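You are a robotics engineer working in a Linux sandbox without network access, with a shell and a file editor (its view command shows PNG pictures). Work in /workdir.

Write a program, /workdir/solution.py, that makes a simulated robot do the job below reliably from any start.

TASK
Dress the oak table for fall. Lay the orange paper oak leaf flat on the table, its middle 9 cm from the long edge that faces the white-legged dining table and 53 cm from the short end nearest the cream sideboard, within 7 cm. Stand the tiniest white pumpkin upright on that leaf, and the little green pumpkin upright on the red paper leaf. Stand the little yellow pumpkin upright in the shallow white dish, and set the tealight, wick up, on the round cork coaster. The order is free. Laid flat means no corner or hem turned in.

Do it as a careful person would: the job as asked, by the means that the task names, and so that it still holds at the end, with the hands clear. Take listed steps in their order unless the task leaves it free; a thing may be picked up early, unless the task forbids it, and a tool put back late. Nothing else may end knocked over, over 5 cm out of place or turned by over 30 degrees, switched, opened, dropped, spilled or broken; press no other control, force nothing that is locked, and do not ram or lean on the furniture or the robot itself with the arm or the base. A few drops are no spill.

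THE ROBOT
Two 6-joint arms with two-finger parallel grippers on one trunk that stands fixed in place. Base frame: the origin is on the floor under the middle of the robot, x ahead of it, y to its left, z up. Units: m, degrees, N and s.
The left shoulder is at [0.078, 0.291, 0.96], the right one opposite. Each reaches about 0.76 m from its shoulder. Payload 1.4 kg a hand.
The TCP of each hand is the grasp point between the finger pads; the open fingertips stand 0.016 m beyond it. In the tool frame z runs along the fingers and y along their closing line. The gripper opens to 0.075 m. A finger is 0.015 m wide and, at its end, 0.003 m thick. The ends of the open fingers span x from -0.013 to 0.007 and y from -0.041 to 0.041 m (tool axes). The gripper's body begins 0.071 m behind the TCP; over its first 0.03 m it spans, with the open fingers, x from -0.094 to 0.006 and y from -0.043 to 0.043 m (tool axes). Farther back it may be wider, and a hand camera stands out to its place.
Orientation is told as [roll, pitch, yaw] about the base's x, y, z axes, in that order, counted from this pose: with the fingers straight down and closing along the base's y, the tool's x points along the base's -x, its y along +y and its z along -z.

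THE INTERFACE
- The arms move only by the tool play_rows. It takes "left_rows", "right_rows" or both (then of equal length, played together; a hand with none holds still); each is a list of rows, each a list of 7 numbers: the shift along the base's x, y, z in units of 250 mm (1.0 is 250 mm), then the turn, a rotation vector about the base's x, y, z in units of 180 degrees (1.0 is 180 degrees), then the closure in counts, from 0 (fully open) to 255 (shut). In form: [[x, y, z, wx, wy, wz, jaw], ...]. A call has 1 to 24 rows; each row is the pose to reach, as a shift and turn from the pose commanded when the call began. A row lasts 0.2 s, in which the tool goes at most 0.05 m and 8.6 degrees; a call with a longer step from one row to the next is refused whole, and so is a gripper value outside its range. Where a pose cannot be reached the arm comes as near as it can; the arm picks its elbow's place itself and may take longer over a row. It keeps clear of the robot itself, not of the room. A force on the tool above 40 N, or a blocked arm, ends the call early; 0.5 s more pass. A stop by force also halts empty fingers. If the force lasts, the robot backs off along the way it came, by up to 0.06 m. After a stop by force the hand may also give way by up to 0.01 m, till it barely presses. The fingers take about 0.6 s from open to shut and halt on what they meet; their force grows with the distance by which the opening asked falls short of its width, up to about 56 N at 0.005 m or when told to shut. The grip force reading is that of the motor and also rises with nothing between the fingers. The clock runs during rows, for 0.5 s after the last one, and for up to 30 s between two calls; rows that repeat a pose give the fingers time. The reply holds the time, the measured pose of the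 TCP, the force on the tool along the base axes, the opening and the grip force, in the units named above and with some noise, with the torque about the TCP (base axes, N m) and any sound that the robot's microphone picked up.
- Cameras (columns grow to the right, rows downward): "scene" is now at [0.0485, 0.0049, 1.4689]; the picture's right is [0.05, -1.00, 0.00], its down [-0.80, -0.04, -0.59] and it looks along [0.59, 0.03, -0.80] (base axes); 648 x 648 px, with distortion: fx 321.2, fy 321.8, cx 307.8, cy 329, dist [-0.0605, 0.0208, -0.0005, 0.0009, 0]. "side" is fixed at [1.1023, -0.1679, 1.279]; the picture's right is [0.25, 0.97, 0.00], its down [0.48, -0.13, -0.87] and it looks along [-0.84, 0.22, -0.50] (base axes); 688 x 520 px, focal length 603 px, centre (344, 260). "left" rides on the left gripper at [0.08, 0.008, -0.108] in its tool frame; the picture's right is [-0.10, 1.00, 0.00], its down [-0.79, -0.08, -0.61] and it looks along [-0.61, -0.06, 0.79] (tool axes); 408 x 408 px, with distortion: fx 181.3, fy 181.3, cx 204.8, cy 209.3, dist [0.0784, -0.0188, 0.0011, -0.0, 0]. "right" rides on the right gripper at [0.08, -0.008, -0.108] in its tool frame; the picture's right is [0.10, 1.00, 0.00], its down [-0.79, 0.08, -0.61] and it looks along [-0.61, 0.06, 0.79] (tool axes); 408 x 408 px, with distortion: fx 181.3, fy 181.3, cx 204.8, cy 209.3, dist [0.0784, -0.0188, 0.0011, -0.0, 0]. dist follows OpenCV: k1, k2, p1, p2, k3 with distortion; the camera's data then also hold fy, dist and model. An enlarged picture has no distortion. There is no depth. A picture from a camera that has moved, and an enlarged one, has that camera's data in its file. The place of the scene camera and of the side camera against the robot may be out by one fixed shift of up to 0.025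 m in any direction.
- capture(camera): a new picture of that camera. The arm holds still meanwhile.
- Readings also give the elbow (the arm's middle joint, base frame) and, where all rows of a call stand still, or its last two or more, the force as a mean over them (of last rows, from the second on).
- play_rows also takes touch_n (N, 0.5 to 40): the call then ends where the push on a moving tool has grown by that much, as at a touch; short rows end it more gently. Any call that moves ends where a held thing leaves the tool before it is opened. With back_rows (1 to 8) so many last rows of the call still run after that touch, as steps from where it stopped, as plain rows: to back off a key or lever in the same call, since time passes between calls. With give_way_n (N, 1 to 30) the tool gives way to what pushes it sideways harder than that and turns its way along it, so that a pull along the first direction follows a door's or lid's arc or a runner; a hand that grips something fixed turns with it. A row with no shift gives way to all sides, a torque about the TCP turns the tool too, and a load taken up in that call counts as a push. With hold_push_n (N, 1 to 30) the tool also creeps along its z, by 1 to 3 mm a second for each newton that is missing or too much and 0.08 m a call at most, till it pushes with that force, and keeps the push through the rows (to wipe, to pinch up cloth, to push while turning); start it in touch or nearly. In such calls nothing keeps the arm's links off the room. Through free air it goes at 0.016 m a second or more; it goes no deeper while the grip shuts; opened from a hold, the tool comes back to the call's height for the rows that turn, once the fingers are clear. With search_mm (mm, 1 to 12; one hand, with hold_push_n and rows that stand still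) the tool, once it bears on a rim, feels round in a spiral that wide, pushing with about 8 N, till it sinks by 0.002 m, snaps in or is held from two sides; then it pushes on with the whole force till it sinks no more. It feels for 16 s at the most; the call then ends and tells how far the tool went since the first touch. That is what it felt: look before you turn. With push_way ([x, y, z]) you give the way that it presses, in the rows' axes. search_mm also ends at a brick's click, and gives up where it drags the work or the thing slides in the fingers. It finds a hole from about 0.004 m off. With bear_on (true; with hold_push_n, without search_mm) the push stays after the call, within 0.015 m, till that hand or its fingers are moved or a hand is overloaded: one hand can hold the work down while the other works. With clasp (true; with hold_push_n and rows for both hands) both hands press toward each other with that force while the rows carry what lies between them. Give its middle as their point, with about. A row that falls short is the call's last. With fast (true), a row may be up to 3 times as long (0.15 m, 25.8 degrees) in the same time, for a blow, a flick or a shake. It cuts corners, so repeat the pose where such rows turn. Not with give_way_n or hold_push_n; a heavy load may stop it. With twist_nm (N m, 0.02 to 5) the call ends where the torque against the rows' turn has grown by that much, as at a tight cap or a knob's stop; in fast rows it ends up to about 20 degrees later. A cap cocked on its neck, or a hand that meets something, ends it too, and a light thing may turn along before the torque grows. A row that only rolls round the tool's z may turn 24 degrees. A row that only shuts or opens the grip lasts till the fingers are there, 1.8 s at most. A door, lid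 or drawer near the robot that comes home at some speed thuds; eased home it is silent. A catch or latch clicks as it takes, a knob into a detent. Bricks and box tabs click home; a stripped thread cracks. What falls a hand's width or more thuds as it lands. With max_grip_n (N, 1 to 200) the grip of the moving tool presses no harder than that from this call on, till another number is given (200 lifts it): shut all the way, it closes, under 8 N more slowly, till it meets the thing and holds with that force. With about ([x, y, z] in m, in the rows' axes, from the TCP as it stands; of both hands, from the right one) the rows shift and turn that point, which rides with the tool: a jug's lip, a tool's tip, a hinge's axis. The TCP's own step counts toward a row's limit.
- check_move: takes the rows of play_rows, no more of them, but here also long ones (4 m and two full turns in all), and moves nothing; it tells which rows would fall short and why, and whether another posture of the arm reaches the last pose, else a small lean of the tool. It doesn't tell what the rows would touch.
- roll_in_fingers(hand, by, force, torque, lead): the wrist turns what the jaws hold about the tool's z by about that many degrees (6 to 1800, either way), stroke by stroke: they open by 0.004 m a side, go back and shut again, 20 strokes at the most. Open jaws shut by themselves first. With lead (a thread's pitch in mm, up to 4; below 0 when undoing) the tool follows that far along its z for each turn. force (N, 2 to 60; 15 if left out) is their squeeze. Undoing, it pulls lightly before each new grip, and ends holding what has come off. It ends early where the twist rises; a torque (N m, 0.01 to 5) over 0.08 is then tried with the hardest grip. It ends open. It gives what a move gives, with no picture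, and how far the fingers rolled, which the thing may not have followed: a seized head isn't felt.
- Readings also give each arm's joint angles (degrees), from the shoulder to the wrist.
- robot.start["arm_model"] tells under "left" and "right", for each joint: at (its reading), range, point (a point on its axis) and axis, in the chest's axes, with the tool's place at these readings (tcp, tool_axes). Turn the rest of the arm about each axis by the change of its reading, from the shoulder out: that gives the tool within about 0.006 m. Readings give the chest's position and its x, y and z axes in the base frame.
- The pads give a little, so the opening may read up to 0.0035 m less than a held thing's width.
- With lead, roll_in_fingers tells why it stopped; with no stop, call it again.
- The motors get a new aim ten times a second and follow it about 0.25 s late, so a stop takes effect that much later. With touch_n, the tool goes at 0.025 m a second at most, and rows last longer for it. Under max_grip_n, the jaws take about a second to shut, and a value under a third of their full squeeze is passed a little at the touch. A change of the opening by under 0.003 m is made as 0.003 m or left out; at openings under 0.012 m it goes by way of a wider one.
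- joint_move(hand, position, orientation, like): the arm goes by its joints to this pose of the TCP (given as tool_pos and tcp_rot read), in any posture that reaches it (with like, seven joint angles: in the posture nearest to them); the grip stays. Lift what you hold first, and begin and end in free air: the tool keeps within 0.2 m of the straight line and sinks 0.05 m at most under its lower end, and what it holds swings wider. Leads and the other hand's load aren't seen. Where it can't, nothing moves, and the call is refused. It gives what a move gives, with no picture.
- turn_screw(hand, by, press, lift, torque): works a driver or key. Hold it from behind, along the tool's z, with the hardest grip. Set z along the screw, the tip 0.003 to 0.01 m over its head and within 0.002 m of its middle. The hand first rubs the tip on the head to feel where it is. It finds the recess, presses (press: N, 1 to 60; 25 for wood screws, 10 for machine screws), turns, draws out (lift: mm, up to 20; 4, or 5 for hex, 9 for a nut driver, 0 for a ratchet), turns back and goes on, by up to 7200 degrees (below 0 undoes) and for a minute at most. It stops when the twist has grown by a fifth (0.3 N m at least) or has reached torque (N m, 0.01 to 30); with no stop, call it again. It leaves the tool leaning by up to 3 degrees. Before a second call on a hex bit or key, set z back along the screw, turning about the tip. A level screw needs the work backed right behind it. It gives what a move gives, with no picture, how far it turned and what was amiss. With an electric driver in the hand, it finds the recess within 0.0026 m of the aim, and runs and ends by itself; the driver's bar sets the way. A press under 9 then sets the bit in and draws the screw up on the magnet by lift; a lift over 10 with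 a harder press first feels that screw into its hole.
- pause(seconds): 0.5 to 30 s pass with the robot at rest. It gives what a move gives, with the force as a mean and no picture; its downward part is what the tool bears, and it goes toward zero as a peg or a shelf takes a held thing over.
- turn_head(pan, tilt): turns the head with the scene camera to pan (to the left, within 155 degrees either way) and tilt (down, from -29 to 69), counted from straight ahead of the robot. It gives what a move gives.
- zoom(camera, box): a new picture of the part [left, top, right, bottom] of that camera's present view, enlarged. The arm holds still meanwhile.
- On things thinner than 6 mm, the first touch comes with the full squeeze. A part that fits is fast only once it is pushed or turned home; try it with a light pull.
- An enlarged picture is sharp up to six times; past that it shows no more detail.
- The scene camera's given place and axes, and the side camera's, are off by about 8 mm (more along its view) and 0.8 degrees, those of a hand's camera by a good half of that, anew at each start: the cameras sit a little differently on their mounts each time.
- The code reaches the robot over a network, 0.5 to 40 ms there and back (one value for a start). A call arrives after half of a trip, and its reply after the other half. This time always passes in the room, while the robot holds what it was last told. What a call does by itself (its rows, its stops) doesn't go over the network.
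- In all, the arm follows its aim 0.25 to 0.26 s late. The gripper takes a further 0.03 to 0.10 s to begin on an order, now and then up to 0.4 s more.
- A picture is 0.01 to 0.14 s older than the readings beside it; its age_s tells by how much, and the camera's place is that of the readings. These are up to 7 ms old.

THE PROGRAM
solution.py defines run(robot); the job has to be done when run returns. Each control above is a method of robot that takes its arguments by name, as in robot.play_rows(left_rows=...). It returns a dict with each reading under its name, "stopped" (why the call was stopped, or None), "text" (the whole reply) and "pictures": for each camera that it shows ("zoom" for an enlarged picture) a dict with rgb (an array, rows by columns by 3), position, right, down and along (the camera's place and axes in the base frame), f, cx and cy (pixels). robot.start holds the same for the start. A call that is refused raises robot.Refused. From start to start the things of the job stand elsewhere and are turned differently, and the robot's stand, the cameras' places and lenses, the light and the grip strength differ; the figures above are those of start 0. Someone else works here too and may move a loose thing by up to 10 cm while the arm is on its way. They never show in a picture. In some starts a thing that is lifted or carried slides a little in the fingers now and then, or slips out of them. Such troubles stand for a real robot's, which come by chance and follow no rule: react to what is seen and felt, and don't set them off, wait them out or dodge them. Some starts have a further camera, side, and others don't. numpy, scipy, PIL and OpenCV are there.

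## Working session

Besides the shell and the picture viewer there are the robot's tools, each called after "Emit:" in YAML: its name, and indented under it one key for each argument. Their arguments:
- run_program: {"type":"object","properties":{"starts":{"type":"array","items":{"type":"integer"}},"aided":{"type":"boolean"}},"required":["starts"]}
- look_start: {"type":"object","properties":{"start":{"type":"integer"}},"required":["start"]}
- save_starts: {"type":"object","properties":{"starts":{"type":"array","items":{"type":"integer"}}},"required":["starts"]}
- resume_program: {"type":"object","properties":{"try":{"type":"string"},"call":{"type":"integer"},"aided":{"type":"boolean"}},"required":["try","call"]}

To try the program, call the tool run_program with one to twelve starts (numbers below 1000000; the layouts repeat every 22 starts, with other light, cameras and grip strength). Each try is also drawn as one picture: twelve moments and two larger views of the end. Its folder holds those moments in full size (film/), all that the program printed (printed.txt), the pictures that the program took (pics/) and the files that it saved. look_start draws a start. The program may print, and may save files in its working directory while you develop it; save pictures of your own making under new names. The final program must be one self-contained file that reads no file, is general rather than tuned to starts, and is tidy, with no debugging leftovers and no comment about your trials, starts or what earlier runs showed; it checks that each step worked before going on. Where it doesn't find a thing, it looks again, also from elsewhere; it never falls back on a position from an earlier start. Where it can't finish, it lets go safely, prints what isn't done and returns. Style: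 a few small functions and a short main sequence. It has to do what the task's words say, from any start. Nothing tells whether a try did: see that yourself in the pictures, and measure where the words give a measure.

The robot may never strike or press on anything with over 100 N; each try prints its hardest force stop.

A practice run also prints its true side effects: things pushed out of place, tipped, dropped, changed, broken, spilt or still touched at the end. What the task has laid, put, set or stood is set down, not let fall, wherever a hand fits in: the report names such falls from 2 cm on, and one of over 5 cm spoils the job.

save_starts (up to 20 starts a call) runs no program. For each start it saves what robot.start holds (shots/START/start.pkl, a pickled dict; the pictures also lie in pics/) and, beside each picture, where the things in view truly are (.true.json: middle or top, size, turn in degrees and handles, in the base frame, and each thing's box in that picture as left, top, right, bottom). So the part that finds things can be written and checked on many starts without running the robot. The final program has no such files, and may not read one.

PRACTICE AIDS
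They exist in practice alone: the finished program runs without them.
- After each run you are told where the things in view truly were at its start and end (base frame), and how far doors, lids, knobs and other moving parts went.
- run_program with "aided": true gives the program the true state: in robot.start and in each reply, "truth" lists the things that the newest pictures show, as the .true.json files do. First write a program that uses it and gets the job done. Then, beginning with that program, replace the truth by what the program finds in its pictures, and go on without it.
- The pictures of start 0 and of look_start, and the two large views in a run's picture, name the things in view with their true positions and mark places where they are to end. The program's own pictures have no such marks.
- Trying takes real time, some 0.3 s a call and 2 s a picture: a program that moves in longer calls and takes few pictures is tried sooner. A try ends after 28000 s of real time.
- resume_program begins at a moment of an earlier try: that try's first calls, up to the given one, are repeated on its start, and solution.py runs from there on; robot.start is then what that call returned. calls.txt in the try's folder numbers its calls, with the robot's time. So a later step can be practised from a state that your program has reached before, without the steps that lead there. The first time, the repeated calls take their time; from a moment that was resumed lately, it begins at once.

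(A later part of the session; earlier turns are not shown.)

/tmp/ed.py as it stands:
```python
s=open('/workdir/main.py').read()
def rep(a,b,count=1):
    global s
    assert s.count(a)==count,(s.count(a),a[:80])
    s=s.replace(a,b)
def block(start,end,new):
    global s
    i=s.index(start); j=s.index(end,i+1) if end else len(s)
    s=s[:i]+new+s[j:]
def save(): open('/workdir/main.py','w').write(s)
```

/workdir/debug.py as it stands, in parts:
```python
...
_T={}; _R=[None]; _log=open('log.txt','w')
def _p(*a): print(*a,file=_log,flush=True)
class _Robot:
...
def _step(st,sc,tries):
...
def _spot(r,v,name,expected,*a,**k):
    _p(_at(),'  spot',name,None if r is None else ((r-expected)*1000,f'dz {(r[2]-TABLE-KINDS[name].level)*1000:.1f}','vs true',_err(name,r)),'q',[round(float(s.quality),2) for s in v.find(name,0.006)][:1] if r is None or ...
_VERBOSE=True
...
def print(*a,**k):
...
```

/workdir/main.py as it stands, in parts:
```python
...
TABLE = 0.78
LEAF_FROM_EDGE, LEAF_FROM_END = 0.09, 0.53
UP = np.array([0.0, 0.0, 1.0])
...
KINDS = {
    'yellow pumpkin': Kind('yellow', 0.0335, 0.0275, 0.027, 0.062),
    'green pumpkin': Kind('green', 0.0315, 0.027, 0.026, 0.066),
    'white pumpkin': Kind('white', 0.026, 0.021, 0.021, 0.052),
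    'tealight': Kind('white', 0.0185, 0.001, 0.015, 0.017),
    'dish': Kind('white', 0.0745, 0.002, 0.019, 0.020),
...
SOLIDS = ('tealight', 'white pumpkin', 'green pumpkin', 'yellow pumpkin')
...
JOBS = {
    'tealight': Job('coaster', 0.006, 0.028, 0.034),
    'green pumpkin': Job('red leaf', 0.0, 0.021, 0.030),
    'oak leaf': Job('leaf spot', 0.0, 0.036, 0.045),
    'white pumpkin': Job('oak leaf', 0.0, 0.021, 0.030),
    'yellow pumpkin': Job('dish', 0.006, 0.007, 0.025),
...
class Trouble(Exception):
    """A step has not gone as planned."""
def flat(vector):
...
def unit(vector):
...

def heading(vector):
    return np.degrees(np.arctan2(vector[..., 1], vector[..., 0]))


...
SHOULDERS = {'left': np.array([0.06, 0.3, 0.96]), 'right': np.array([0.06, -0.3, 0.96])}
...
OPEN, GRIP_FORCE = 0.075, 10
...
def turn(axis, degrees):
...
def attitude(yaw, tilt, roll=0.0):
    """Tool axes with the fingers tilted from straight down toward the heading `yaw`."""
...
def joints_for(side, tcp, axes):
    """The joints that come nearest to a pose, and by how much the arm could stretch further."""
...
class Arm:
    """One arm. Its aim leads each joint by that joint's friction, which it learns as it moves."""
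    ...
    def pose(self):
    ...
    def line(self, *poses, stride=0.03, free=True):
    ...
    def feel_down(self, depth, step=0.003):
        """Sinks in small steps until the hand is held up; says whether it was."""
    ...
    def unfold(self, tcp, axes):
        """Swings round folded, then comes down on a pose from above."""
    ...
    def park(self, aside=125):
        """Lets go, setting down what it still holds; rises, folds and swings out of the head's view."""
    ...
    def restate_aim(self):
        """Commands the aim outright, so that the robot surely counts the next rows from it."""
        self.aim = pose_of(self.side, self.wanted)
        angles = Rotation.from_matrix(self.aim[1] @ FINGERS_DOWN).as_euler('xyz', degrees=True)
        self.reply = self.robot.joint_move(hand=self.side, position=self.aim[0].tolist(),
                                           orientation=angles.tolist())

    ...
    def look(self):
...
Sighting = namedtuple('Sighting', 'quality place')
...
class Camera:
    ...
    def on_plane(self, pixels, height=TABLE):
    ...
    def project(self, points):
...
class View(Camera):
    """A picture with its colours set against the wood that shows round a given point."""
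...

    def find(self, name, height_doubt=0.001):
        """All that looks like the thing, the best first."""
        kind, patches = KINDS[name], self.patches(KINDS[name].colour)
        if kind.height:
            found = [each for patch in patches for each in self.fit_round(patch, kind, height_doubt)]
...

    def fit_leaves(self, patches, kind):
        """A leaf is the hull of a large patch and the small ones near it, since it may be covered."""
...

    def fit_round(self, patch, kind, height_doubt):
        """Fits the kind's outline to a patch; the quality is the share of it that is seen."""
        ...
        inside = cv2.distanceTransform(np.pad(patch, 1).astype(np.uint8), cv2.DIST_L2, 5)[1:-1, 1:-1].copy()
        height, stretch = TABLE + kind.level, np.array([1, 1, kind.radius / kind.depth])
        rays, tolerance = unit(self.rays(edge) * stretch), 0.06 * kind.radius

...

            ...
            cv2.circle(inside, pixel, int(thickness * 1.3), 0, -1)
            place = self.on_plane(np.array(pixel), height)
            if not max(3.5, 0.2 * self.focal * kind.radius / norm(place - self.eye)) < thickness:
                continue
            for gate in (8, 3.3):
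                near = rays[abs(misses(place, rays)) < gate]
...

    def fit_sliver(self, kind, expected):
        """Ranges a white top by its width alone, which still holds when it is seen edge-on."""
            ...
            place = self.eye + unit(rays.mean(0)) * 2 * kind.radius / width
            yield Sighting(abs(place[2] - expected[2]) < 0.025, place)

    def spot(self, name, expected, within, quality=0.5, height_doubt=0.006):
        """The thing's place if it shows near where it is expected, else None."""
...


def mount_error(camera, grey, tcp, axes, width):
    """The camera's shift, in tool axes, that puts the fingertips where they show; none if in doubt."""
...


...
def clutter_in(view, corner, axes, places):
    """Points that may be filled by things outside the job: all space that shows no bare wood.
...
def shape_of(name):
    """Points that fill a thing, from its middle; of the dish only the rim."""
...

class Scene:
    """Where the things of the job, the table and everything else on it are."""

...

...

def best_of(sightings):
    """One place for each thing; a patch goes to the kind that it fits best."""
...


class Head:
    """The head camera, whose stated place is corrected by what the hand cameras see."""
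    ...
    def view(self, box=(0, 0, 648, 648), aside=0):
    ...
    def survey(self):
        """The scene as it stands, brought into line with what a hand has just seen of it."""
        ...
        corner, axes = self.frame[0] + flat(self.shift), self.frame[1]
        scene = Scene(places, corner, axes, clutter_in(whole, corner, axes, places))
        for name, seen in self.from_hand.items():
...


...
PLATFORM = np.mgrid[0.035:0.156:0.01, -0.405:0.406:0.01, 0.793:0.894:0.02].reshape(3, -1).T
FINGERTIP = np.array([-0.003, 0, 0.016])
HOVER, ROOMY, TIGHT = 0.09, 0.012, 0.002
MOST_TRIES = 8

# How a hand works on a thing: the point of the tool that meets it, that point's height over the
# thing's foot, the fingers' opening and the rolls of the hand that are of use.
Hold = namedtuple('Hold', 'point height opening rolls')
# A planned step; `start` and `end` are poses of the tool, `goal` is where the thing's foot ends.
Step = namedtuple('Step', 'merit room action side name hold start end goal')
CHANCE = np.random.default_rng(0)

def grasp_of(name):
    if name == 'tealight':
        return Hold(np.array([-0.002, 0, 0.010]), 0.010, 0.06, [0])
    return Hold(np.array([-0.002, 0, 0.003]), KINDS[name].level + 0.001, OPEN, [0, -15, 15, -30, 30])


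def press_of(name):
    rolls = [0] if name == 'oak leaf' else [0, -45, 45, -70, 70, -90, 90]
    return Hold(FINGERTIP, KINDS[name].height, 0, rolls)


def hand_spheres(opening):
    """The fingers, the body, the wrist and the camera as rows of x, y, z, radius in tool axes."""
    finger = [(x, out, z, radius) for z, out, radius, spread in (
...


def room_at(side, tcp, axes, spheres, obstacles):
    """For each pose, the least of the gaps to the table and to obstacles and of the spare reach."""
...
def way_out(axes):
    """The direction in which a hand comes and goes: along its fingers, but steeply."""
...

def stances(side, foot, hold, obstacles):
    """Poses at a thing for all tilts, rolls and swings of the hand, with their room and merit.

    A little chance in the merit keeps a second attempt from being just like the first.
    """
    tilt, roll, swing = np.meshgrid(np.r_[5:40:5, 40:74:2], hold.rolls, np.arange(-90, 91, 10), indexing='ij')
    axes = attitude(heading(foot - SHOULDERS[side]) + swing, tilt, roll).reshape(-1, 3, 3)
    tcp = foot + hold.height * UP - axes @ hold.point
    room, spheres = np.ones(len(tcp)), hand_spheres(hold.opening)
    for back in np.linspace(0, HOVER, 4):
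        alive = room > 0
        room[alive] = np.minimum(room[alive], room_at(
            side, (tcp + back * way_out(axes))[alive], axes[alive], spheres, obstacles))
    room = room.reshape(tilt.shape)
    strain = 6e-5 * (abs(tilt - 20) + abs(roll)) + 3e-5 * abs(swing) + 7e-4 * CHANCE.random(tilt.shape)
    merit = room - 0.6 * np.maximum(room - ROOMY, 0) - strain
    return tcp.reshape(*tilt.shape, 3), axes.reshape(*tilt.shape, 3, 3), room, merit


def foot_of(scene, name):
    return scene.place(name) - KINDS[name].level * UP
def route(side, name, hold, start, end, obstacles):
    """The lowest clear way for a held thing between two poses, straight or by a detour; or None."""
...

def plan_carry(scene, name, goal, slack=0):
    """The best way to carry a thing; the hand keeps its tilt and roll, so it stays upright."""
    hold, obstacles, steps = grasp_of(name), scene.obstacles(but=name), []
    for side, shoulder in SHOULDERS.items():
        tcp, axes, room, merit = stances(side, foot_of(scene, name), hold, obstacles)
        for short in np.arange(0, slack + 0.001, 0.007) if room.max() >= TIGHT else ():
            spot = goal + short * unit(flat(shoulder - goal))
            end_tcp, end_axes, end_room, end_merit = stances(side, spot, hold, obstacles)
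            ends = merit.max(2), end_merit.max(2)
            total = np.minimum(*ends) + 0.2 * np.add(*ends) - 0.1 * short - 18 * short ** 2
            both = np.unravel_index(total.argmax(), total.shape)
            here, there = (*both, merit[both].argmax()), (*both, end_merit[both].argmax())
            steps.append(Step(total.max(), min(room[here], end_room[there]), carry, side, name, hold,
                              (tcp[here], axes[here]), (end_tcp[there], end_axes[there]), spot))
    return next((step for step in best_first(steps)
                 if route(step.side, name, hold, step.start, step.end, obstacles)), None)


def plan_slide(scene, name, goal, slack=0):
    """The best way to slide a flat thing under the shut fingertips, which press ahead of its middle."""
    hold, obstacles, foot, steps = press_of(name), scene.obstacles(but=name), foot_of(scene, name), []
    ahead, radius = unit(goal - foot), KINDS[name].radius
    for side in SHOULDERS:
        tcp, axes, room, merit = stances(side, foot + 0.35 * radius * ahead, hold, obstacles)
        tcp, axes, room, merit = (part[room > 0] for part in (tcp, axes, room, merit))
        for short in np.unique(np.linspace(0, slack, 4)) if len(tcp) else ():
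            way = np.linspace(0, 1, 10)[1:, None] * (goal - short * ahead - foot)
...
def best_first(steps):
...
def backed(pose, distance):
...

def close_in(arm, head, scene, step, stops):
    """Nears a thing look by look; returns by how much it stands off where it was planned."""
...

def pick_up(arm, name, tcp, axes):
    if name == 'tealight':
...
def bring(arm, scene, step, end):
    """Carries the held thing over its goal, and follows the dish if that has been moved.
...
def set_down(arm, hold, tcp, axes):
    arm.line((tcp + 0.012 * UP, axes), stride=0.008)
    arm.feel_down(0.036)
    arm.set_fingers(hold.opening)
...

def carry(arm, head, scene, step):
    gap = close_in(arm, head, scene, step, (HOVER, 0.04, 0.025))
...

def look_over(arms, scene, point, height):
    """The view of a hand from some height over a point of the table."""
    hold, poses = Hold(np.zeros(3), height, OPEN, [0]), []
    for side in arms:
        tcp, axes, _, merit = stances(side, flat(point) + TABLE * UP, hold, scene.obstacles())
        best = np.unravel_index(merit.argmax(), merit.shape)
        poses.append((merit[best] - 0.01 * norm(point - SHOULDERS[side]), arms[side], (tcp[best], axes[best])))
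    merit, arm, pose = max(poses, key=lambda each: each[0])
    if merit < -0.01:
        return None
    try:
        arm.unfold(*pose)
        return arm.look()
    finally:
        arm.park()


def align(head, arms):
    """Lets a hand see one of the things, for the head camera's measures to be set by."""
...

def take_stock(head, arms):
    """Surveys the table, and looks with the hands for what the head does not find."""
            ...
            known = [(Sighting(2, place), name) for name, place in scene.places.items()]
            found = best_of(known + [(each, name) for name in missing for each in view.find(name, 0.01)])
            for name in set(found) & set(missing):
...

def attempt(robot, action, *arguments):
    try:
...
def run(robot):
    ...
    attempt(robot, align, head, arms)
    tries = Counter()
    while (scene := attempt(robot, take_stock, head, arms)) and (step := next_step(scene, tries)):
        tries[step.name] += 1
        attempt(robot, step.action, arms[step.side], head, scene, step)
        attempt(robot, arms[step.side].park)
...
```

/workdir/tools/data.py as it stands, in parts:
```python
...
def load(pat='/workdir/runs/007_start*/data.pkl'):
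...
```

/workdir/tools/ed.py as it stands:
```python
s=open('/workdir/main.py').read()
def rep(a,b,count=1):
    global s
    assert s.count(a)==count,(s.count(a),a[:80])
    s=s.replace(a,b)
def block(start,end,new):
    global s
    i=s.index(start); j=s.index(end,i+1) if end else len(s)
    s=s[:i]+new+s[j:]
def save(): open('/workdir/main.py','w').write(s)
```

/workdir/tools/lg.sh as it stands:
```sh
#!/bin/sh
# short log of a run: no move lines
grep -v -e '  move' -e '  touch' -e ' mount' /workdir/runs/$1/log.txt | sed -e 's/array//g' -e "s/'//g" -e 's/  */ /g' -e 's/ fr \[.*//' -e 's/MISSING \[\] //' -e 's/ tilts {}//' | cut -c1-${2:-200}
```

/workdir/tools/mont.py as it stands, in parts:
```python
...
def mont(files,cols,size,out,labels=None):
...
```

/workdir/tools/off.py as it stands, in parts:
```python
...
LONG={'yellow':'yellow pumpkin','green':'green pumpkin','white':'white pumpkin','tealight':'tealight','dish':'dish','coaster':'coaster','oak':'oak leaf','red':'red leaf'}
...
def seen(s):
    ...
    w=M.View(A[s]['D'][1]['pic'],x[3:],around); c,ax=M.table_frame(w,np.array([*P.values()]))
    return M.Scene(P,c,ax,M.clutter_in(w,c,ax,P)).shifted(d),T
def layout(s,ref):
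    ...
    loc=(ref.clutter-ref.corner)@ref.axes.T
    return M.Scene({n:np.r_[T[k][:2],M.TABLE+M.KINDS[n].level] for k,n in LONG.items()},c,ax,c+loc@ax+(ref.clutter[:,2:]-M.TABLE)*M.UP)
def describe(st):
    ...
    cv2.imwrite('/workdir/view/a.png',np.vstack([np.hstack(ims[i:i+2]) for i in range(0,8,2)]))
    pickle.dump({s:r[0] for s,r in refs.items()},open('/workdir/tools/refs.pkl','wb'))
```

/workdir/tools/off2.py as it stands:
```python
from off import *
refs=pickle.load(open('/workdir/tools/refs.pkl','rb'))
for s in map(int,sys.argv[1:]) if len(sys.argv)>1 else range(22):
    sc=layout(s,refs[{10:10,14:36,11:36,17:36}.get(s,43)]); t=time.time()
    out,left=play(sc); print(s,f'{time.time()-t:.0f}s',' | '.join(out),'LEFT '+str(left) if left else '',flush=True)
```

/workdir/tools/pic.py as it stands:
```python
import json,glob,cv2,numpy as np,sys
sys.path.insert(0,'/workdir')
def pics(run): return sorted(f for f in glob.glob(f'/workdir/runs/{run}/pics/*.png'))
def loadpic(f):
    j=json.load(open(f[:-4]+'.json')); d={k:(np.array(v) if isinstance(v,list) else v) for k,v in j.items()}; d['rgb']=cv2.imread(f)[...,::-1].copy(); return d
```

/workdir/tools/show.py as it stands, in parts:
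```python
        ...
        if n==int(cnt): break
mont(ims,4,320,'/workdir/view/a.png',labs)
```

```bash
cd /workdir && grep -h -B3 'not where' runs/01[34]*/log.txt | grep 'spot .* None' | wc -l; for r in 014_start19 014_start6 014_start2 014_start12 014_start20 014_start4; do tools/lg.sh $r 90 | grep -B3 'not where' | grep -v -e PRINT -e survey | cut -d' ' -f3-7 | tr '\n' ';' | cut -c1-420; echo; done; python3 - <<'E'
import json,glob
f=glob.glob('/workdir/shots/1/pics/*scene.true.json')[0]
for t in json.load(open(f))['things']:
    if 'pumpkin' in t['name'] and 'little' in t['name']: print(t)
E
cat > /tmp/e3.py <<'E'
exec(open('/workdir/tools/ed.py').read())
block("    def find(self, name","    def fit_leaves(",'''    def find(self, name, expected=None, height_doubt=0.001):
        """All that looks like the thing, the best first."""
        kind, patches = KINDS[name], self.patches(KINDS[name].colour)
        if kind.height:
            found = [each for patch in patches for each in self.fit_round(patch, kind, expected, height_doubt)]
        else:
            found = self.fit_leaves(patches, kind)
        return sorted(found, key=lambda sighting: -sighting.quality)

    def edge_on(self, point):
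        return unit(self.eye - point)[2] < 0.45

''')
rep("def fit_round(self, patch, kind, height_doubt):","def fit_round(self, patch, kind, expected, height_doubt):")
rep('''        height, stretch = TABLE + kind.level, np.array([1, 1, kind.radius / kind.depth])
''','''        height = TABLE + kind.level if expected is None else expected[2]
        stretch = np.array([1, 1, kind.radius / kind.depth])
''')
rep('''            place = self.on_plane(np.array(pixel), height)
''','''            place = self.on_plane(np.array(pixel), height)
            if expected is not None and self.edge_on(expected):
                place = self.eye + unit(place - self.eye) * norm(expected - self.eye)
''')
rep('''            yield Sighting(abs(place[2] - expected[2]) < 0.025, place)''','''            yield Sighting(abs(place[2] - expected[2]) < 0.032, place)''')
block("    def spot(self","def mount_error(",'''    def spot(self, name, expected, within, quality=0.5, height_doubt=0.011):
        """The thing's place if it shows near where it is expected, else None."""
        if name == 'tealight' and self.edge_on(expected):
            found = self.fit_sliver(KINDS[name], expected)
        else:
            found = self.find(name, expected, height_doubt)
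        return next((place for share, place in found
                     if share >= quality and norm(flat(place - expected)) < within), None)


''')
rep("view.find(name, 0.01)","view.find(name, height_doubt=0.01)")
# scene with leans
block("class Scene:","def best_of(",'''class Scene(namedtuple('Scene', 'places stems corner axes clutter')):
    """Where the things of the job are and how they lean, where the table is and what else is on it."""

    def place(self, name):
        if name == 'leaf spot':
            return self.corner + [LEAF_FROM_EDGE, LEAF_FROM_END] @ self.axes
        return self.places[name]

    def shifted(self, by):
        places = {name: place + by for name, place in self.places.items()}
        return self._replace(places=places, corner=self.corner + by, clutter=self.clutter + by)

    def changed(self, name, place):
        return self._replace(places={**self.places, name: place})

    def obstacles(self, but=None):
        things = [place + shape_of(name) for name, place in self.places.items()
                  if name != but and name in SOLIDS + ('dish',)]
        return cKDTree(np.concatenate([self.clutter, PLATFORM, *things]), balanced_tree=False)

    def off_base(self, name):
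        """How far a thing is from where it belongs; infinite if either is not seen."""
        base = JOBS[name].base
        if name not in self.places or base not in (*self.places, 'leaf spot'):
            return np.inf
        return norm(flat(self.place(name) - self.place(base)))

    def open_jobs(self):
        return [name for name, job in JOBS.items() if self.off_base(name) > job.within or name in self.stems]


''')
rep("scene = Scene(places, corner, axes, clutter_in(whole, corner, axes, places))","scene = Scene(places, {}, corner, axes, clutter_in(whole, corner, axes, places))")
rep('''# thing's foot, the fingers' opening and the rolls of the hand that are of use.
Hold = namedtuple('Hold', 'point height opening rolls')''','''# thing's foot, the fingers' opening and the tilts and rolls of the hand that are of use.
Hold = namedtuple('Hold', 'point height opening tilts rolls')''')
block("def grasp_of(","def hand_spheres(",'''def grasp_of(name):
    if name == 'tealight':
        return Hold(np.array([-0.002, 0, 0.010]), 0.010, 0.06, np.r_[0:40:5, 40:58:2], [0])
    return Hold(np.array([-0.002, 0, 0.003]), KINDS[name].level + 0.001, OPEN,
                np.r_[-40:40:5, 40:62:2], [0, -15, 15, -30, 30])


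def press_of(name):
    rolls = [0] if name == 'oak leaf' else [0, -45, 45, -70, 70, -90, 90]
    return Hold(FINGERTIP, KINDS[name].height, 0, np.r_[5:40:5, 40:74:2], rolls)


''')
rep("np.meshgrid(np.r_[5:40:5, 40:74:2], hold.rolls, np.arange(-90, 91, 10), indexing='ij')","np.meshgrid(hold.tilts, hold.rolls, np.arange(-110, 111, 10), indexing='ij')")
rep("Hold(np.zeros(3), height, OPEN, [0]), []","Hold(np.zeros(3), height, OPEN, np.r_[-20:50:5], [0]), []")
block("def plan_carry(","def plan_slide(",'''def plan_carry(scene, name, goal, slack=0):
    """The best way to carry a thing so that it stays upright, or comes as near to it as can be."""
    hold, obstacles, steps = grasp_of(name), scene.obstacles(but=name), []
    stem = scene.stems.get(name, UP)
    for side, shoulder in SHOULDERS.items():
        starts = stances(side, foot_of(scene, name), hold, obstacles)
        for short in np.arange(0, slack + 0.001, 0.007) if len(starts.tcp) else ():
            spot = goal + short * unit(flat(shoulder - goal))
            ends = stances(side, spot, hold, obstacles)
            lean = angle_of((stem @ starts.axes) @ (UP @ ends.axes).T)
            merits = starts.merit[:, None], ends.merit[None]
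            total = np.minimum(*merits) + 0.2 * np.add(*merits) - 6e-4 * lean - 0.1 * short - 18 * short ** 2
            total[lean > angle_of(stem[2]) + 3] = -np.inf
            if np.isfinite(total).any():
                here, there = np.unravel_index(total.argmax(), total.shape)
                steps.append(Step(total.max(), min(starts.room[here], ends.room[there]), carry, side, name, hold,
                                  (starts.tcp[here], starts.axes[here]), (ends.tcp[there], ends.axes[there]), spot))
    return next((step for step in best_first(steps)
                 if route(step.side, name, hold, step.start, step.end, obstacles)), None)


''')
block("def stances(","def foot_of(",'''def stances(side, foot, hold, obstacles):
    """The clear poses at a thing among all tilts, rolls and swings of the hand.

    A little chance in their merit keeps a second attempt from being just like the first.
    """
    tilt, roll, swing = np.reshape(np.meshgrid(hold.tilts, hold.rolls, np.arange(-110, 111, 10)), (3, -1))
    axes = attitude(heading(foot - SHOULDERS[side]) + swing, tilt, roll)
    tcp = foot + hold.height * UP - axes @ hold.point
    room, spheres = np.ones(len(tcp)), hand_spheres(hold.opening)
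    for back in np.linspace(0, HOVER, 4):
        clear = room >= TIGHT
        room[clear] = np.minimum(room[clear], room_at(
            side, (tcp + back * way_out(axes))[clear], axes[clear], spheres, obstacles))
    strain = 6e-5 * (abs(tilt - 20) + abs(roll)) + 3e-5 * abs(swing) + 7e-4 * CHANCE.random(len(tcp))
    merit = room - 0.6 * np.maximum(room - ROOMY, 0) - strain
    return Stances(*(part[room >= TIGHT] for part in (tcp, axes, room, merit)))


''')
rep("# A planned step;","Stances = namedtuple('Stances', 'tcp axes room merit')\n# A planned step;")
rep("        tcp, axes, room, merit = (part[room > 0] for part in (tcp, axes, room, merit))\n","")
rep('''def heading(vector):''','''def angle_of(cosine):
    return np.degrees(np.arccos(np.clip(cosine, -1, 1)))


def heading(vector):''')
block("def look_over(","def align(",'''def look_over(arms, scene, point, height):
    """The view of a hand from some height over a point of the table; None if neither gets there."""
    hold = Hold(np.zeros(3), height, OPEN, np.r_[-20:50:5], [0])
    for arm in sorted(arms.values(), key=lambda arm: norm(point - SHOULDERS[arm.side])):
        tcp, axes, _, merit = stances(arm.side, flat(point) + TABLE * UP, hold, scene.obstacles())
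        if len(tcp):
            try:
                arm.unfold(tcp[merit.argmax()], axes[merit.argmax()])
                return arm.look()
            finally:
                arm.park()
    return None


''')
block("def close_in(","def pick_up(",'''def close_in(arm, head, scene, step, stops, tries):
    """Nears a thing look by look; returns by how much it stands off where it was planned.

    A thing that the head keeps finding in its place is trusted to be there when a look fails.
    """
    (tcp, axes), planned, gap = step.start, scene.place(step.name), np.zeros(3)
    arm.opening = step.hold.opening
    arm.unfold(*backed(step.start, HOVER))
    for back in stops:
        if back < HOVER:
            arm.line(backed((tcp + gap, axes), back), stride=0.015)
        seen = arm.look().spot(step.name, planned + gap, 0.07 if back == HOVER else 0.02)
        gap = gap if seen is None else seen - planned
        lost = seen is None and tries < (5 if back == HOVER else 3)
        if lost or norm(flat(gap)) > 0.028 or joints_for(arm.side, tcp + gap, axes)[1] < -0.008:
            head.from_hand = {} if seen is None else {step.name: seen}
            arm.line(backed(arm.pose(), HOVER - back))
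            raise Trouble(f'the {step.name} is not where it was thought to be')
    head.shift += flat(gap)
    return gap


''')
block("def carry(","def look_over(",'''def carry(arm, head, scene, step, tries):
    stops = (HOVER, 0.04) if step.name == 'tealight' else (HOVER, 0.04, 0.025)
    gap = close_in(arm, head, scene, step, stops, tries)
    pick_up(arm, step.name, step.start[0] + gap, step.start[1])
    end = step.end[0] + flat(gap) + (arm.pose()[0] - step.start[0]) * UP, step.end[1]
    set_down(arm, step.hold, *bring(arm, scene.shifted(gap), step, end))


def slide(arm, head, scene, step, tries):
    gap = close_in(arm, head, scene, step, (HOVER, 0.04) if step.name in SOLIDS else (), tries)
    (start, axes), (end, _) = step.start, step.end
    arm.line((start + gap + 0.018 * UP, axes), stride=0.01)
    if not arm.feel_down(0.05):
        raise Trouble(f'the fingers did not meet the {step.name}')
    pressing = flat(gap) + (arm.pose()[0][2] - 0.008) * UP
    arm.line((flat(start) + pressing, axes), (flat(end) + pressing, axes), stride=0.008, free=False)
    arm.line((arm.pose()[0] + HOVER * UP, axes), stride=0.012)


''')
rep("arm.feel_down(0.036)","arm.feel_down(0.05)")
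rep("attempt(robot, step.action, arms[step.side], head, scene, step)","attempt(robot, step.action, arms[step.side], head, scene, step, tries[step.name])")
save()
E
python3 /tmp/e3.py; sed -i "s/v.find(name,0.006)/v.find(name,expected,0.011)/" debug.py; ./build.sh; cd tools; python3 - <<'E'
import pickle,sys,importlib
sys.path.insert(0,'/workdir'); import main as M
class Old: pass
class U(pickle.Unpickler):
    def find_class(s,m,n): return Old if n=='Scene' else super().find_class(m,n)
R=U(open('refs.pkl','rb')).load()
pickle.dump({k:M.Scene(v.places,{},v.corner,v.axes,v.clutter) for k,v in R.items()},open('refs.pkl','wb'))
s=open('off.py').read().replace("for k,n in LONG.items()},c,ax,","for k,n in LONG.items()},{},c,ax,").replace("M.Scene(P,c,ax,","M.Scene(P,{},c,ax,"); open('off.py','w').write(s)
E
python3 off2.py 0 4 10 19 | sed -E 's/ y-?[0-9]+>y-?[0-9]+//g'
```

```text
47
STEP carry yellow pumpkin left;spot yellow pumpkin (([-11.6, -9.4,;spot yellow pumpkin None q;

spot tealight (([ 2.8, 4.6,;spot tealight (([-9.8, 4.8, -3.6]),;spot tealight None q [1.0];--;STEP carry yellow pumpkin left;spot yellow pumpkin (([-19.7, -19.3,;spot yellow pumpkin (([-1.3, -1.1,;

spot tealight (([-3.7, -1.5, -2.3]),;spot tealight (([1.2, 1. ,;spot tealight None q [0.58];

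spot tealight (([ 3.4, 1.9,;spot tealight (([ 7.9, -5.4,;spot tealight None q [0.42];

spot tealight (([-16.1, 11.5, 10.7]),;spot tealight (([-0.9, 0.3, -0.6]),;spot tealight None q [0.54];

STEP carry white pumpkin right;spot white pumpkin (([-2.7, 0.3,;spot white pumpkin None q;--;spot tealight (([ 2.8, -5.4,;spot tealight (([-0.2, -0.5, 4.;spot tealight None q [0.62];--;spot tealight (([-8.3, -7.3, -5.7]),;spot tealight (([14.3, 1.7, -3.6]),;spot tealight None q [];--;spot tealight (([ 1.5, -6.5,;spot tealight (([3.3, 1.2, 1.6]),;spot tealight None q [];--;spot tealight (([-5.1, -7.6, -6.8]),;spot tea

{'name': 'little green pumpkin', 'centre': [0.526, 0.158, 0.813], 'size': [0.066, 0.065, 0.066], 'yaw': -32.0, 'tilt': 0, 'foot_top_z': [0.78, 0.846], 'box': [257, 272, 276, 300]}
{'name': 'little yellow pumpkin', 'centre': [0.377, 0.367, 0.811], 'size': [0.07, 0.068, 0.062], 'yaw': -40.0, 'tilt': 0, 'foot_top_z': [0.78, 0.842], 'box': [140, 319, 173, 351]}
0 12s tea r r14 t48 o7 | gre l r24 t42 | oak~ r r24 t20 | whi r r24 t20 | yel l r16 t20 
4 12s gre l r24 t50 ro30 | oak~ r r24 t15 | whi r r24 t35 | yel l r16 t20 | tea r r7 t50 o14 
10 12s gre l r24 t20 | yel l r16 t20 | oak~ r r7 t48 o12 | whi r r24 t35 | tea~ r r10 t68 ro-90 o241 | tea l r24 t40 
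19 6s tea l r24 t20 | gre l r24 t20 | oak~ l r24 t30 | whi l r24 t20 | yel l r16 t5 
```

```bash
cd /workdir && cat > /tmp/e4.py <<'E'
exec(open('/workdir/tools/ed.py').read())
block("def take_stock(","def attempt(",'''def take_stock(head, arms, before):
    """Surveys the table, and looks with the hands for what the head does not find."""
    scene = head.survey()
    spots = [place for name, place in before.items() if name not in scene.places]
    for spot in spots + [*scene.corner + SEARCH @ scene.axes]:
        missing = [name for name in KINDS if name not in scene.places]
        if missing and (view := look_over(arms, scene, spot, 0.15)):
            known = [(Sighting(2, place), name) for name, place in scene.places.items()]
            found = best_of(known + [(each, name) for name in missing for each in view.find(name, None, 0.01)])
            for name in set(found) & set(missing):
                scene = scene.changed(name, flat(found[name].place) + (TABLE + KINDS[name].level) * UP)
    before.update(scene.places)
    return scene


''')
rep("MOST_TRIES = 8\n","MOST_TRIES = 8\nSEARCH = np.array([(0.08, 0.06), (0.12, 0.26), (0.12, 0.5), (0.3, 0.1), (0.28, 0.36)])\n")
rep('''    tries = Counter()
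    while (scene := attempt(robot, take_stock, head, arms)) and''','''    tries, seen = Counter(), {}
    while (scene := attempt(robot, take_stock, head, arms, seen)) and''')
save()
E
python3 /tmp/e4.py; cat > exp_tip.py <<'E'

def run(robot):
    robot=_R[0]=_Robot(robot)
    head, arms = Head(robot), {side: Arm(robot, side) for side in SHOULDERS}
    for arm in arms.values(): attempt(robot, arm.check_camera)
    attempt(robot, align, head, arms)
    rng=np.random.default_rng(int(robot.start['right_tool_pos'][0]*1e4)+int(robot.start['left_tool_pos'][0]*1e4)); D=[]; axis={n:UP for n in SOLIDS[1:]}
    def zooms(scene):
        whole=head.view()
        for n in SOLIDS[1:]:
            if n in scene.places:
                px=np.clip(whole.project(scene.place(n)),54,594)
                pic=robot.zoom(camera='scene',box=[float(x) for x in (*(px-54),*(px+54))])['pictures']['zoom']
                D.append(dict(name=n,pic=pic,shift=head.shift.copy(),place=scene.place(n),axis=axis[n],true=_T.get(n)))
    scene=take_stock(head,arms,{}); zooms(scene)
    for n in SOLIDS[1:]*2:
        if n not in scene.places: continue
        for _ in range(8):
            th=rng.choice([50,70,90]); stem=turn(2,rng.uniform(0,360))@turn(1,th)@UP
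            goal=foot_of(scene,n) if n!='green pumpkin' else flat(scene.place('red leaf'))+TABLE*UP
            step=plan_carry(scene._replace(stems={n:stem}),n,goal)
            if step and step.room>.008 and (step.end[1]@step.start[1].T@stem)[2]>.97: break
        else: continue
        _step(step,scene,0)
        attempt(robot,carry,arms[step.side],head,scene,step,1); attempt(robot,arms[step.side].park)
        axis[n]=step.end[1]@step.start[1].T@axis[n]
        scene=take_stock(head,arms,{}); _p('TIP',n,th,'axis',(axis[n]*100).round(),'expected',angle_of(axis[n][2]).round(),'true',_T[n][1]); zooms(scene)
        if _T[n][1]<5: axis[n]=UP
    _pickle.dump(D,open('data.pkl','wb'))
E
cat main.py debug.py exp_tip.py > solution.py; cd tools; cat > t16.py <<'E'
from pic import *; import main as M
from main import *
from mont import mont
np.set_printoptions(precision=3,suppress=True)
ims=[]
for f in pics('014_start4'):
    if 'zoom' not in f: continue
    n=int(f.split('/')[-1][:3])
    if not (135<n<150 or n>385): continue
    p=loadpic(f)
    if p['position'][2]<1.4: continue
    v=View(p,0,turn(2,heading(p['along']))@[.55,0,TABLE]); print(n,round(p['f']),{k[:3]:[(round(q,2),pl[:2]) for q,pl in v.find(k)][:2] for k in ('tealight','white pumpkin')})
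    if p['f']>450 and len(ims)<4:
        c=v.project(np.array([.70,-.08,.8])).astype(int); r=int(p['f']*.16); ims.append(p['rgb'][max(c[1]-r,0):c[1]+r,max(c[0]-r,0):c[0]+r,::-1].copy())
mont(ims,4,320,'/workdir/view/a.png')
E
python3 t16.py | sed 's/array//g'
```

```text
138 440 {'tea': [(0.42, ([ 0.334, -0.384])), (0.17, ([ 0.615, -0.612]))], 'whi': [(1.0, ([0.553, 0.022])), (0.46, ([ 0.323, -0.39 ]))]}
140 677 {'tea': [(0.38, ([ 0.709, -0.158])), (0.25, ([0.555, 0.029]))], 'whi': [(1.0, ([0.553, 0.022])), (0.29, ([1.288, 0.851]))]}
143 676 {'tea': [(0.58, ([ 0.879, -0.725])), (0.42, ([ 0.88 , -0.646]))], 'whi': [(0.96, ([0.553, 0.021])), (0.42, ([ 0.817, -0.72 ]))]}
145 440 {'tea': [(0.46, ([ 0.256, -0.307])), (0.42, ([0.143, 0.641]))], 'whi': [(1.0, ([0.559, 0.02 ])), (0.38, ([1.011, 0.071]))]}
147 440 {'tea': [(0.75, ([ 0.703, -0.155])), (0.54, ([ 0.147, -0.693]))], 'whi': [(1.0, ([0.548, 0.026])), (0.5, ([ 0.523, -0.828]))]}
149 290 {'tea': [(0.5, ([ 0.71 , -0.158])), (0.25, ([ 0.768, -0.646]))], 'whi': [(1.0, ([0.554, 0.023])), (0.58, ([ 0.525, -0.841]))]}
```

Emit:
run_program:
  starts: [1,11,13,17]
  aided: true

```text
start 1: the program ran to its end; ended at 316 s after 225 calls; force stops 0; side effects: gourd tipped; gourd tipped; tiny pumpkin tipped; picture: runs/015_start1/film.png
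truly, at the start (base frame, m): paper oak leaf middle [0.374, -0.299, 0.78], its own corners [[0.459, -0.343, 0.78], [0.354, -0.233, 0.78], [0.31, -0.301, 0.78], [0.398, -0.361, 0.78]], 100% lying open; table edge near the pumpkin candle top [0.37, -0.12, 0.78], turned 180.0 degrees; tiny white pumpkin middle [0.43, 0.045, 0.806], turned 81.0 degrees; tealight middle [0.451, -0.039, 0.788], turned -91.0 degrees; coaster top [0.61, 0.05, 0.786], turned 180.0 degrees; little green pumpkin middle [0.526, 0.158, 0.813], turned -32.0 degrees; red paper leaf middle [0.565, 0.29, 0.78], its own corners [[0.658, 0.31, 0.78], [0.506, 0.325, 0.78], [0.518, 0.246, 0.78], [0.622, 0.256, 0.78]], 100% lying open; little yellow pumpkin middle [0.377, 0.367, 0.811], turned -40.0 degrees; candle dish top [0.38, 0.17, 0.786], turned 180.0 degrees; white candle dish middle [0.38, 0.17, 0.79], turned 180.0 degrees; coaster middle [0.61, 0.05, 0.783], turned 180.0 degrees; brown carved bookend middle [0.554, -0.328, 0.878], turned 180.0 degrees
truly, at the end (base frame, m): paper oak leaf middle [0.374, -0.299, 0.78], its own corners [[0.459, -0.343, 0.78], [0.354, -0.233, 0.78], [0.31, -0.301, 0.78], [0.398, -0.361, 0.78]], 100% lying open; table edge near the pumpkin candle top [0.37, -0.12, 0.78], turned 180.0 degrees; tiny white pumpkin middle [0.368, 0.003, 0.808], turned -17.0 degrees; tealight middle [0.451, -0.039, 0.788], turned -91.0 degrees; coaster top [0.61, 0.05, 0.786], turned 180.0 degrees; little green pumpkin middle [0.561, 0.284, 0.815], turned -83.0 degrees; red paper leaf middle [0.574, 0.288, 0.78], its own corners [[0.665, 0.316, 0.78], [0.512, 0.317, 0.78], [0.531, 0.239, 0.78], [0.634, 0.259, 0.78]], 100% lying open; little yellow pumpkin middle [0.38, 0.376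, 0.814], turned -87.0 degrees; candle dish top [0.38, 0.17, 0.786], turned 180.0 degrees
Trouble: the white pumpkin is not where it was thought to be

start 11: the program ran to its end; ended at 288 s after 194 calls; force stops 0; side effects: gourd tipped; gourd tipped; picture: runs/015_start11/film.png
truly, at the start (base frame, m): paper oak leaf middle [0.374, -0.399, 0.78], its own corners [[0.459, -0.443, 0.78], [0.354, -0.333, 0.78], [0.31, -0.401, 0.78], [0.398, -0.461, 0.78]], 100% lying open; table edge near the pumpkin candle top [0.37, -0.22, 0.78], turned 180.0 degrees; tiny white pumpkin middle [0.452, -0.087, 0.806], turned -44.0 degrees; tealight middle [0.502, -0.183, 0.788], turned 160.0 degrees; coaster top [0.61, -0.05, 0.786], turned 180.0 degrees; little green pumpkin middle [0.582, 0.08, 0.813], turned 99.0 degrees; red paper leaf middle [0.565, 0.19, 0.78], its own corners [[0.658, 0.21, 0.78], [0.506, 0.225, 0.78], [0.518, 0.146, 0.78], [0.622, 0.156, 0.78]], 100% lying open; little yellow pumpkin middle [0.352, 0.206, 0.811], turned 61.0 degrees; candle dish top [0.38, 0.07, 0.786], turned 180.0 degrees; white candle dish middle [0.38, 0.07, 0.79], turned 180.0 degrees; brown carved bookend middle [0.554, -0.428, 0.878], turned 180.0 degrees; coaster middle [0.61, -0.05, 0.783], turned 180.0 degrees; blue pumpkin lid middle [0.345, -0.58, 0.822], turned 144.0 degrees; thin coverless book middle [0.557, -0.561, 0.865], turned 180.0 degrees
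truly, at the end (base frame, m): paper oak leaf middle [0.374, -0.399, 0.78], its own corners [[0.459, -0.443, 0.78], [0.354, -0.333, 0.78], [0.31, -0.401, 0.78], [0.398, -0.461, 0.78]], 100% lying open; table edge near the pumpkin candle top [0.37, -0.22, 0.78], turned 180.0 degrees; tiny white pumpkin middle [0.452, -0.087, 0.806], turned -44.0 degrees; tealight middle [0.502, -0.183, 0.788], turned 160.0 degrees; coaster top [0.61, -0.05, 0.786], turned 180.0 degrees; little green pumpkin middle [0.555, 0.191, 0.817], turned 123.0 degrees; red paper leaf middle [0.572, 0.196, 0.78], its own corners [[0.664, 0.217, 0.78], [0.512, 0.23, 0.78], [0.525, 0.152, 0.78], [0.628, 0.163, 0.78]], 100% lying open; little yellow pumpkin middle [0.328, 0.22, 0.804], turned -5.0 degrees; candle dish top [0.38, 0.07, 0.786], turned 180.0 degrees
truly, parts that move: lighter gas slider slides from 0 (shut) to 12 (open) mm: 0 at the start, 0 to 0 on the way, 0 at the end
Trouble: the white pumpkin is not where it was thought to be
Trouble: the green pumpkin is not where it was thought to be
Trouble: the white pumpkin is not where it was thought to be

start 13: the program ran to its end; ended at 340 s after 237 calls; force stops 0; side effects: gourd tipped; gourd tipped; picture: runs/015_start13/film.png
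truly, at the start (base frame, m): paper oak leaf middle [0.374, -0.299, 0.78], its own corners [[0.459, -0.343, 0.78], [0.354, -0.233, 0.78], [0.31, -0.301, 0.78], [0.398, -0.361, 0.78]], 100% lying open; table edge near the pumpkin candle top [0.37, -0.12, 0.78], turned 180.0 degrees; tiny white pumpkin middle [0.493, -0.047, 0.806], turned -178.0 degrees; tealight middle [0.613, -0.129, 0.788], turned -125.0 degrees; coaster top [0.61, 0.05, 0.786], turned 180.0 degrees; little green pumpkin middle [0.601, 0.173, 0.813], turned -118.0 degrees; red paper leaf middle [0.565, 0.29, 0.78], its own corners [[0.658, 0.31, 0.78], [0.506, 0.325, 0.78], [0.518, 0.246, 0.78], [0.622, 0.256, 0.78]], 100% lying open; little yellow pumpkin middle [0.407, 0.365, 0.811], turned 142.0 degrees; candle dish top [0.38, 0.17, 0.786], turned 180.0 degrees; white candle dish middle [0.38, 0.17, 0.79], turned 180.0 degrees; coaster middle [0.61, 0.05, 0.783], turned 180.0 degrees; brown carved bookend middle [0.554, -0.328, 0.878], turned 180.0 degrees
truly, at the end (base frame, m): paper oak leaf middle [0.374, -0.299, 0.78], its own corners [[0.459, -0.343, 0.78], [0.354, -0.233, 0.78], [0.31, -0.301, 0.78], [0.398, -0.361, 0.78]], 100% lying open; table edge near the pumpkin candle top [0.37, -0.12, 0.78], turned 180.0 degrees; tiny white pumpkin middle [0.493, -0.047, 0.806], turned -178.0 degrees; tealight middle [0.613, -0.129, 0.788], turned -125.0 degrees; coaster top [0.61, 0.05, 0.786], turned 180.0 degrees; little green pumpkin middle [0.55, 0.276, 0.815], turned 135.0 degrees; red paper leaf middle [0.566, 0.29, 0.78], its own corners [[0.659, 0.309, 0.78], [0.507, 0.325, 0.78], [0.518, 0.246, 0.78], [0.622, 0.256, 0.78]], 100% lying open; little yellow pumpkin middle [0.425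, 0.375, 0.812], turned -118.0 degrees; candle dish top [0.38, 0.17, 0.786], turned 180.0 degrees
Trouble: the white pumpkin is not where it was thought to be
Trouble: the white pumpkin is not where it was thought to be
Trouble: the green pumpkin is not where it was thought to be

start 17: the program ran to its end; ended at 296 s after 199 calls; force stops 0; side effects: gourd tipped; picture: runs/015_start17/film.png
truly, at the start (base frame, m): paper oak leaf middle [0.374, -0.399, 0.78], its own corners [[0.459, -0.443, 0.78], [0.354, -0.333, 0.78], [0.31, -0.401, 0.78], [0.398, -0.461, 0.78]], 100% lying open; table edge near the pumpkin candle top [0.37, -0.22, 0.78], turned 180.0 degrees; tiny white pumpkin middle [0.416, -0.094, 0.806], turned -13.0 degrees; tealight middle [0.516, -0.136, 0.788], turned 24.0 degrees; coaster top [0.61, -0.05, 0.786], turned 180.0 degrees; little green pumpkin middle [0.59, 0.066, 0.813], turned -29.0 degrees; red paper leaf middle [0.565, 0.19, 0.78], its own corners [[0.658, 0.21, 0.78], [0.506, 0.225, 0.78], [0.518, 0.146, 0.78], [0.622, 0.156, 0.78]], 100% lying open; little yellow pumpkin middle [0.338, 0.255, 0.811], turned -64.0 degrees; candle dish top [0.38, 0.07, 0.786], turned 180.0 degrees; white candle dish middle [0.38, 0.07, 0.79], turned 180.0 degrees; coaster middle [0.61, -0.05, 0.783], turned 180.0 degrees; brown carved bookend middle [0.554, -0.428, 0.878], turned 180.0 degrees
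truly, at the end (base frame, m): paper oak leaf middle [0.374, -0.399, 0.78], its own corners [[0.459, -0.443, 0.78], [0.354, -0.333, 0.78], [0.31, -0.401, 0.78], [0.398, -0.461, 0.78]], 100% lying open; table edge near the pumpkin candle top [0.37, -0.22, 0.78], turned 180.0 degrees; tiny white pumpkin middle [0.416, -0.094, 0.806], turned -13.0 degrees; tealight middle [0.516, -0.136, 0.788], turned 24.0 degrees; coaster top [0.61, -0.05, 0.786], turned 180.0 degrees; little green pumpkin middle [0.578, 0.206, 0.813], turned -4.0 degrees; red paper leaf middle [0.566, 0.192, 0.78], its own corners [[0.66, 0.205, 0.78], [0.509, 0.23, 0.78], [0.516, 0.15, 0.78], [0.62, 0.154, 0.78]], 100% lying open; little yellow pumpkin middle [0.333, 0.243, 0.809], turned 66.0 degrees; candle dish top [0.38, 0.07, 0.786], turned 180.0 degrees
truly, parts that move: lighter gas slider slides from 0 (shut) to 12 (open) mm: 0 at the start, 0 to 0 on the way, 0 at the end
Trouble: the white pumpkin is not where it was thought to be
Trouble: the green pumpkin is not where it was thought to be
Trouble: the white pumpkin is not where it was thought to be
```

```bash
cd /workdir; for s in 1 11 13 17; do grep TIP runs/015_start$s/log.txt | sed 's/pumpkin //' | tr '\n' ';'; echo; done; for s in 11 13; do tools/lg.sh 015_start$s 150 | grep -B4 'not where' | grep -v -e survey -e TIP -e PRINT | head -9; done; cd tools; cat > t17.py <<'E'
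from pic import *; import main as M, pickle
from main import *
from mont import mont
ims=[];labs=[];seen=set()
for s in (1,11,13,17):
    for d in pickle.load(open(f'/workdir/runs/015_start{s}/data.pkl','rb')):
        key=(s,d['name'],d['true'][1],tuple(d['true'][0]))
        if key in seen: continue
        seen.add(key); im=d['pic']['rgb'][...,::-1]; h=im.shape[0]
        ims.append(im[h//4:3*h//4,h//4:3*h//4].copy()); labs.append(f"{s} t{d['true'][1]}")
print(len(ims),h); mont(ims,7,180,'/workdir/view/a.png',labs)
E
python3 t17.py
```

```text
TIP white 90 axis [-82. -57.   5.] expected 87.0 true 0;TIP green 50 axis [-66.  10.  75.] expected 42.0 true 0;TIP yellow 50 axis [ 50. -56.  67.] expected 48.0 true 50;TIP white 50 axis [-54. -53.  66.] expected 49.0 true 73;TIP green 90 axis [-98.  11.  16.] expected 81.0 true 76;TIP yellow 50 axis [ 99.   7. -13.] expected 98.0 true 92;
TIP white 50 axis [-9. 76. 64.] expected 50.0 true 0;TIP green 50 axis [-15.  66.  74.] expected 43.0 true 0;TIP yellow 70 axis [-48. -80.  35.] expected 69.0 true 58;TIP white 50 axis [ 66. -38.  65.] expected 50.0 true 0;TIP green 50 axis [-71.  15.  69.] expected 47.0 true 52;TIP yellow 90 axis [-65.  41. -64.] expected 130.0 true 150;
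TIP white 90 axis [ 19. -97.  17.] expected 80.0 true 0;TIP green 50 axis [-42. -64.  65.] expected 50.0 true 56;TIP yellow 90 axis [-72.  67.  15.] expected 81.0 true 78;TIP white 50 axis [ 30. -70.  65.] expected 50.0 true 0;TIP green 50 axis [-41. -11.  90.] expected 25.0 true 56;TIP yellow 70 axis [ 29.  91. -30.] expected 108.0 true 108;
TIP white 70 axis [-78. -53.  34.] expected 70.0 true 0;TIP green 50 axis [-10.  69.  71.] expected 44.0 true 0;TIP yellow 90 axis [-51. -84.  19.] expected 79.0 true 71;TIP white 50 axis [64. 36. 68.] expected 47.0 true 0;TIP green 50 axis [-38. -58.  72.] expected 44.0 true 0;TIP yellow 90 axis [-80.  48. -36.] expected 111.0 true 115;
[35 51s] spot dish (([ -7.6, -21.6, 19.1]), dz 19.4, vs true, ([ -2., -20.])) q [1.0]
[44 55s] STEP carry white pumpkin right room 24 tilt 40 roll 0 from [ 450.7 -109.6 802.6] to [ 450.3 -106.2 779.6]
[47 69s] spot white pumpkin (([-5.1, 32. , -3.1]), dz -3.5, vs true, ([-7., 13.])) q [0.71]
--
[60 86s] STEP carry green pumpkin left room 24 tilt 20 roll 30 from [569.3 95.2 809. ] to [554.9 200.7 780. ]
[63 96s] spot green pumpkin (([ 13.3, -24.6, 15.2]), dz 15.0, vs true, ([ 3., -11.])) q [1.0]
[65 98s] spot green pumpkin None q [1.0]
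--
[112 166s] STEP carry white pumpkin right room 24 tilt 40 roll 15 from [449.4 -98.2 802.6] to [450.7 -95. 779.6]
[36 52s] spot dish (([-2.9, -3.4, 2.1]), dz 2.4, vs true, ([-1., 7.])) q [1.0]
[45 56s] STEP carry white pumpkin right room 16 tilt 50 roll 0 from [490.4 -37.5 802. ] to [493.8 -38.7 779.6]
[49 69s] spot white pumpkin None q [0.04]
--
[145 208s] STEP carry white pumpkin right room 23 tilt 40 roll 15 from [498.5 -40.7 802.4] to [502. -41.2 779.3]
[148 219s] spot white pumpkin (([ 55.1, -16.8, -31.8]), dz -32.5, vs true, ([ 64., -11.])) q [0.62]
[175 260s] STEP carry green pumpkin left room 24 tilt 46 roll 30 from [615.5 274.2 807.8] to [625.6 276.3 780. ]
[178 270s] spot green pumpkin (([-66.9, 10.8, 6.1]), dz 6.0, vs true, ([2., 9.])) q [0.88]
27 648
```

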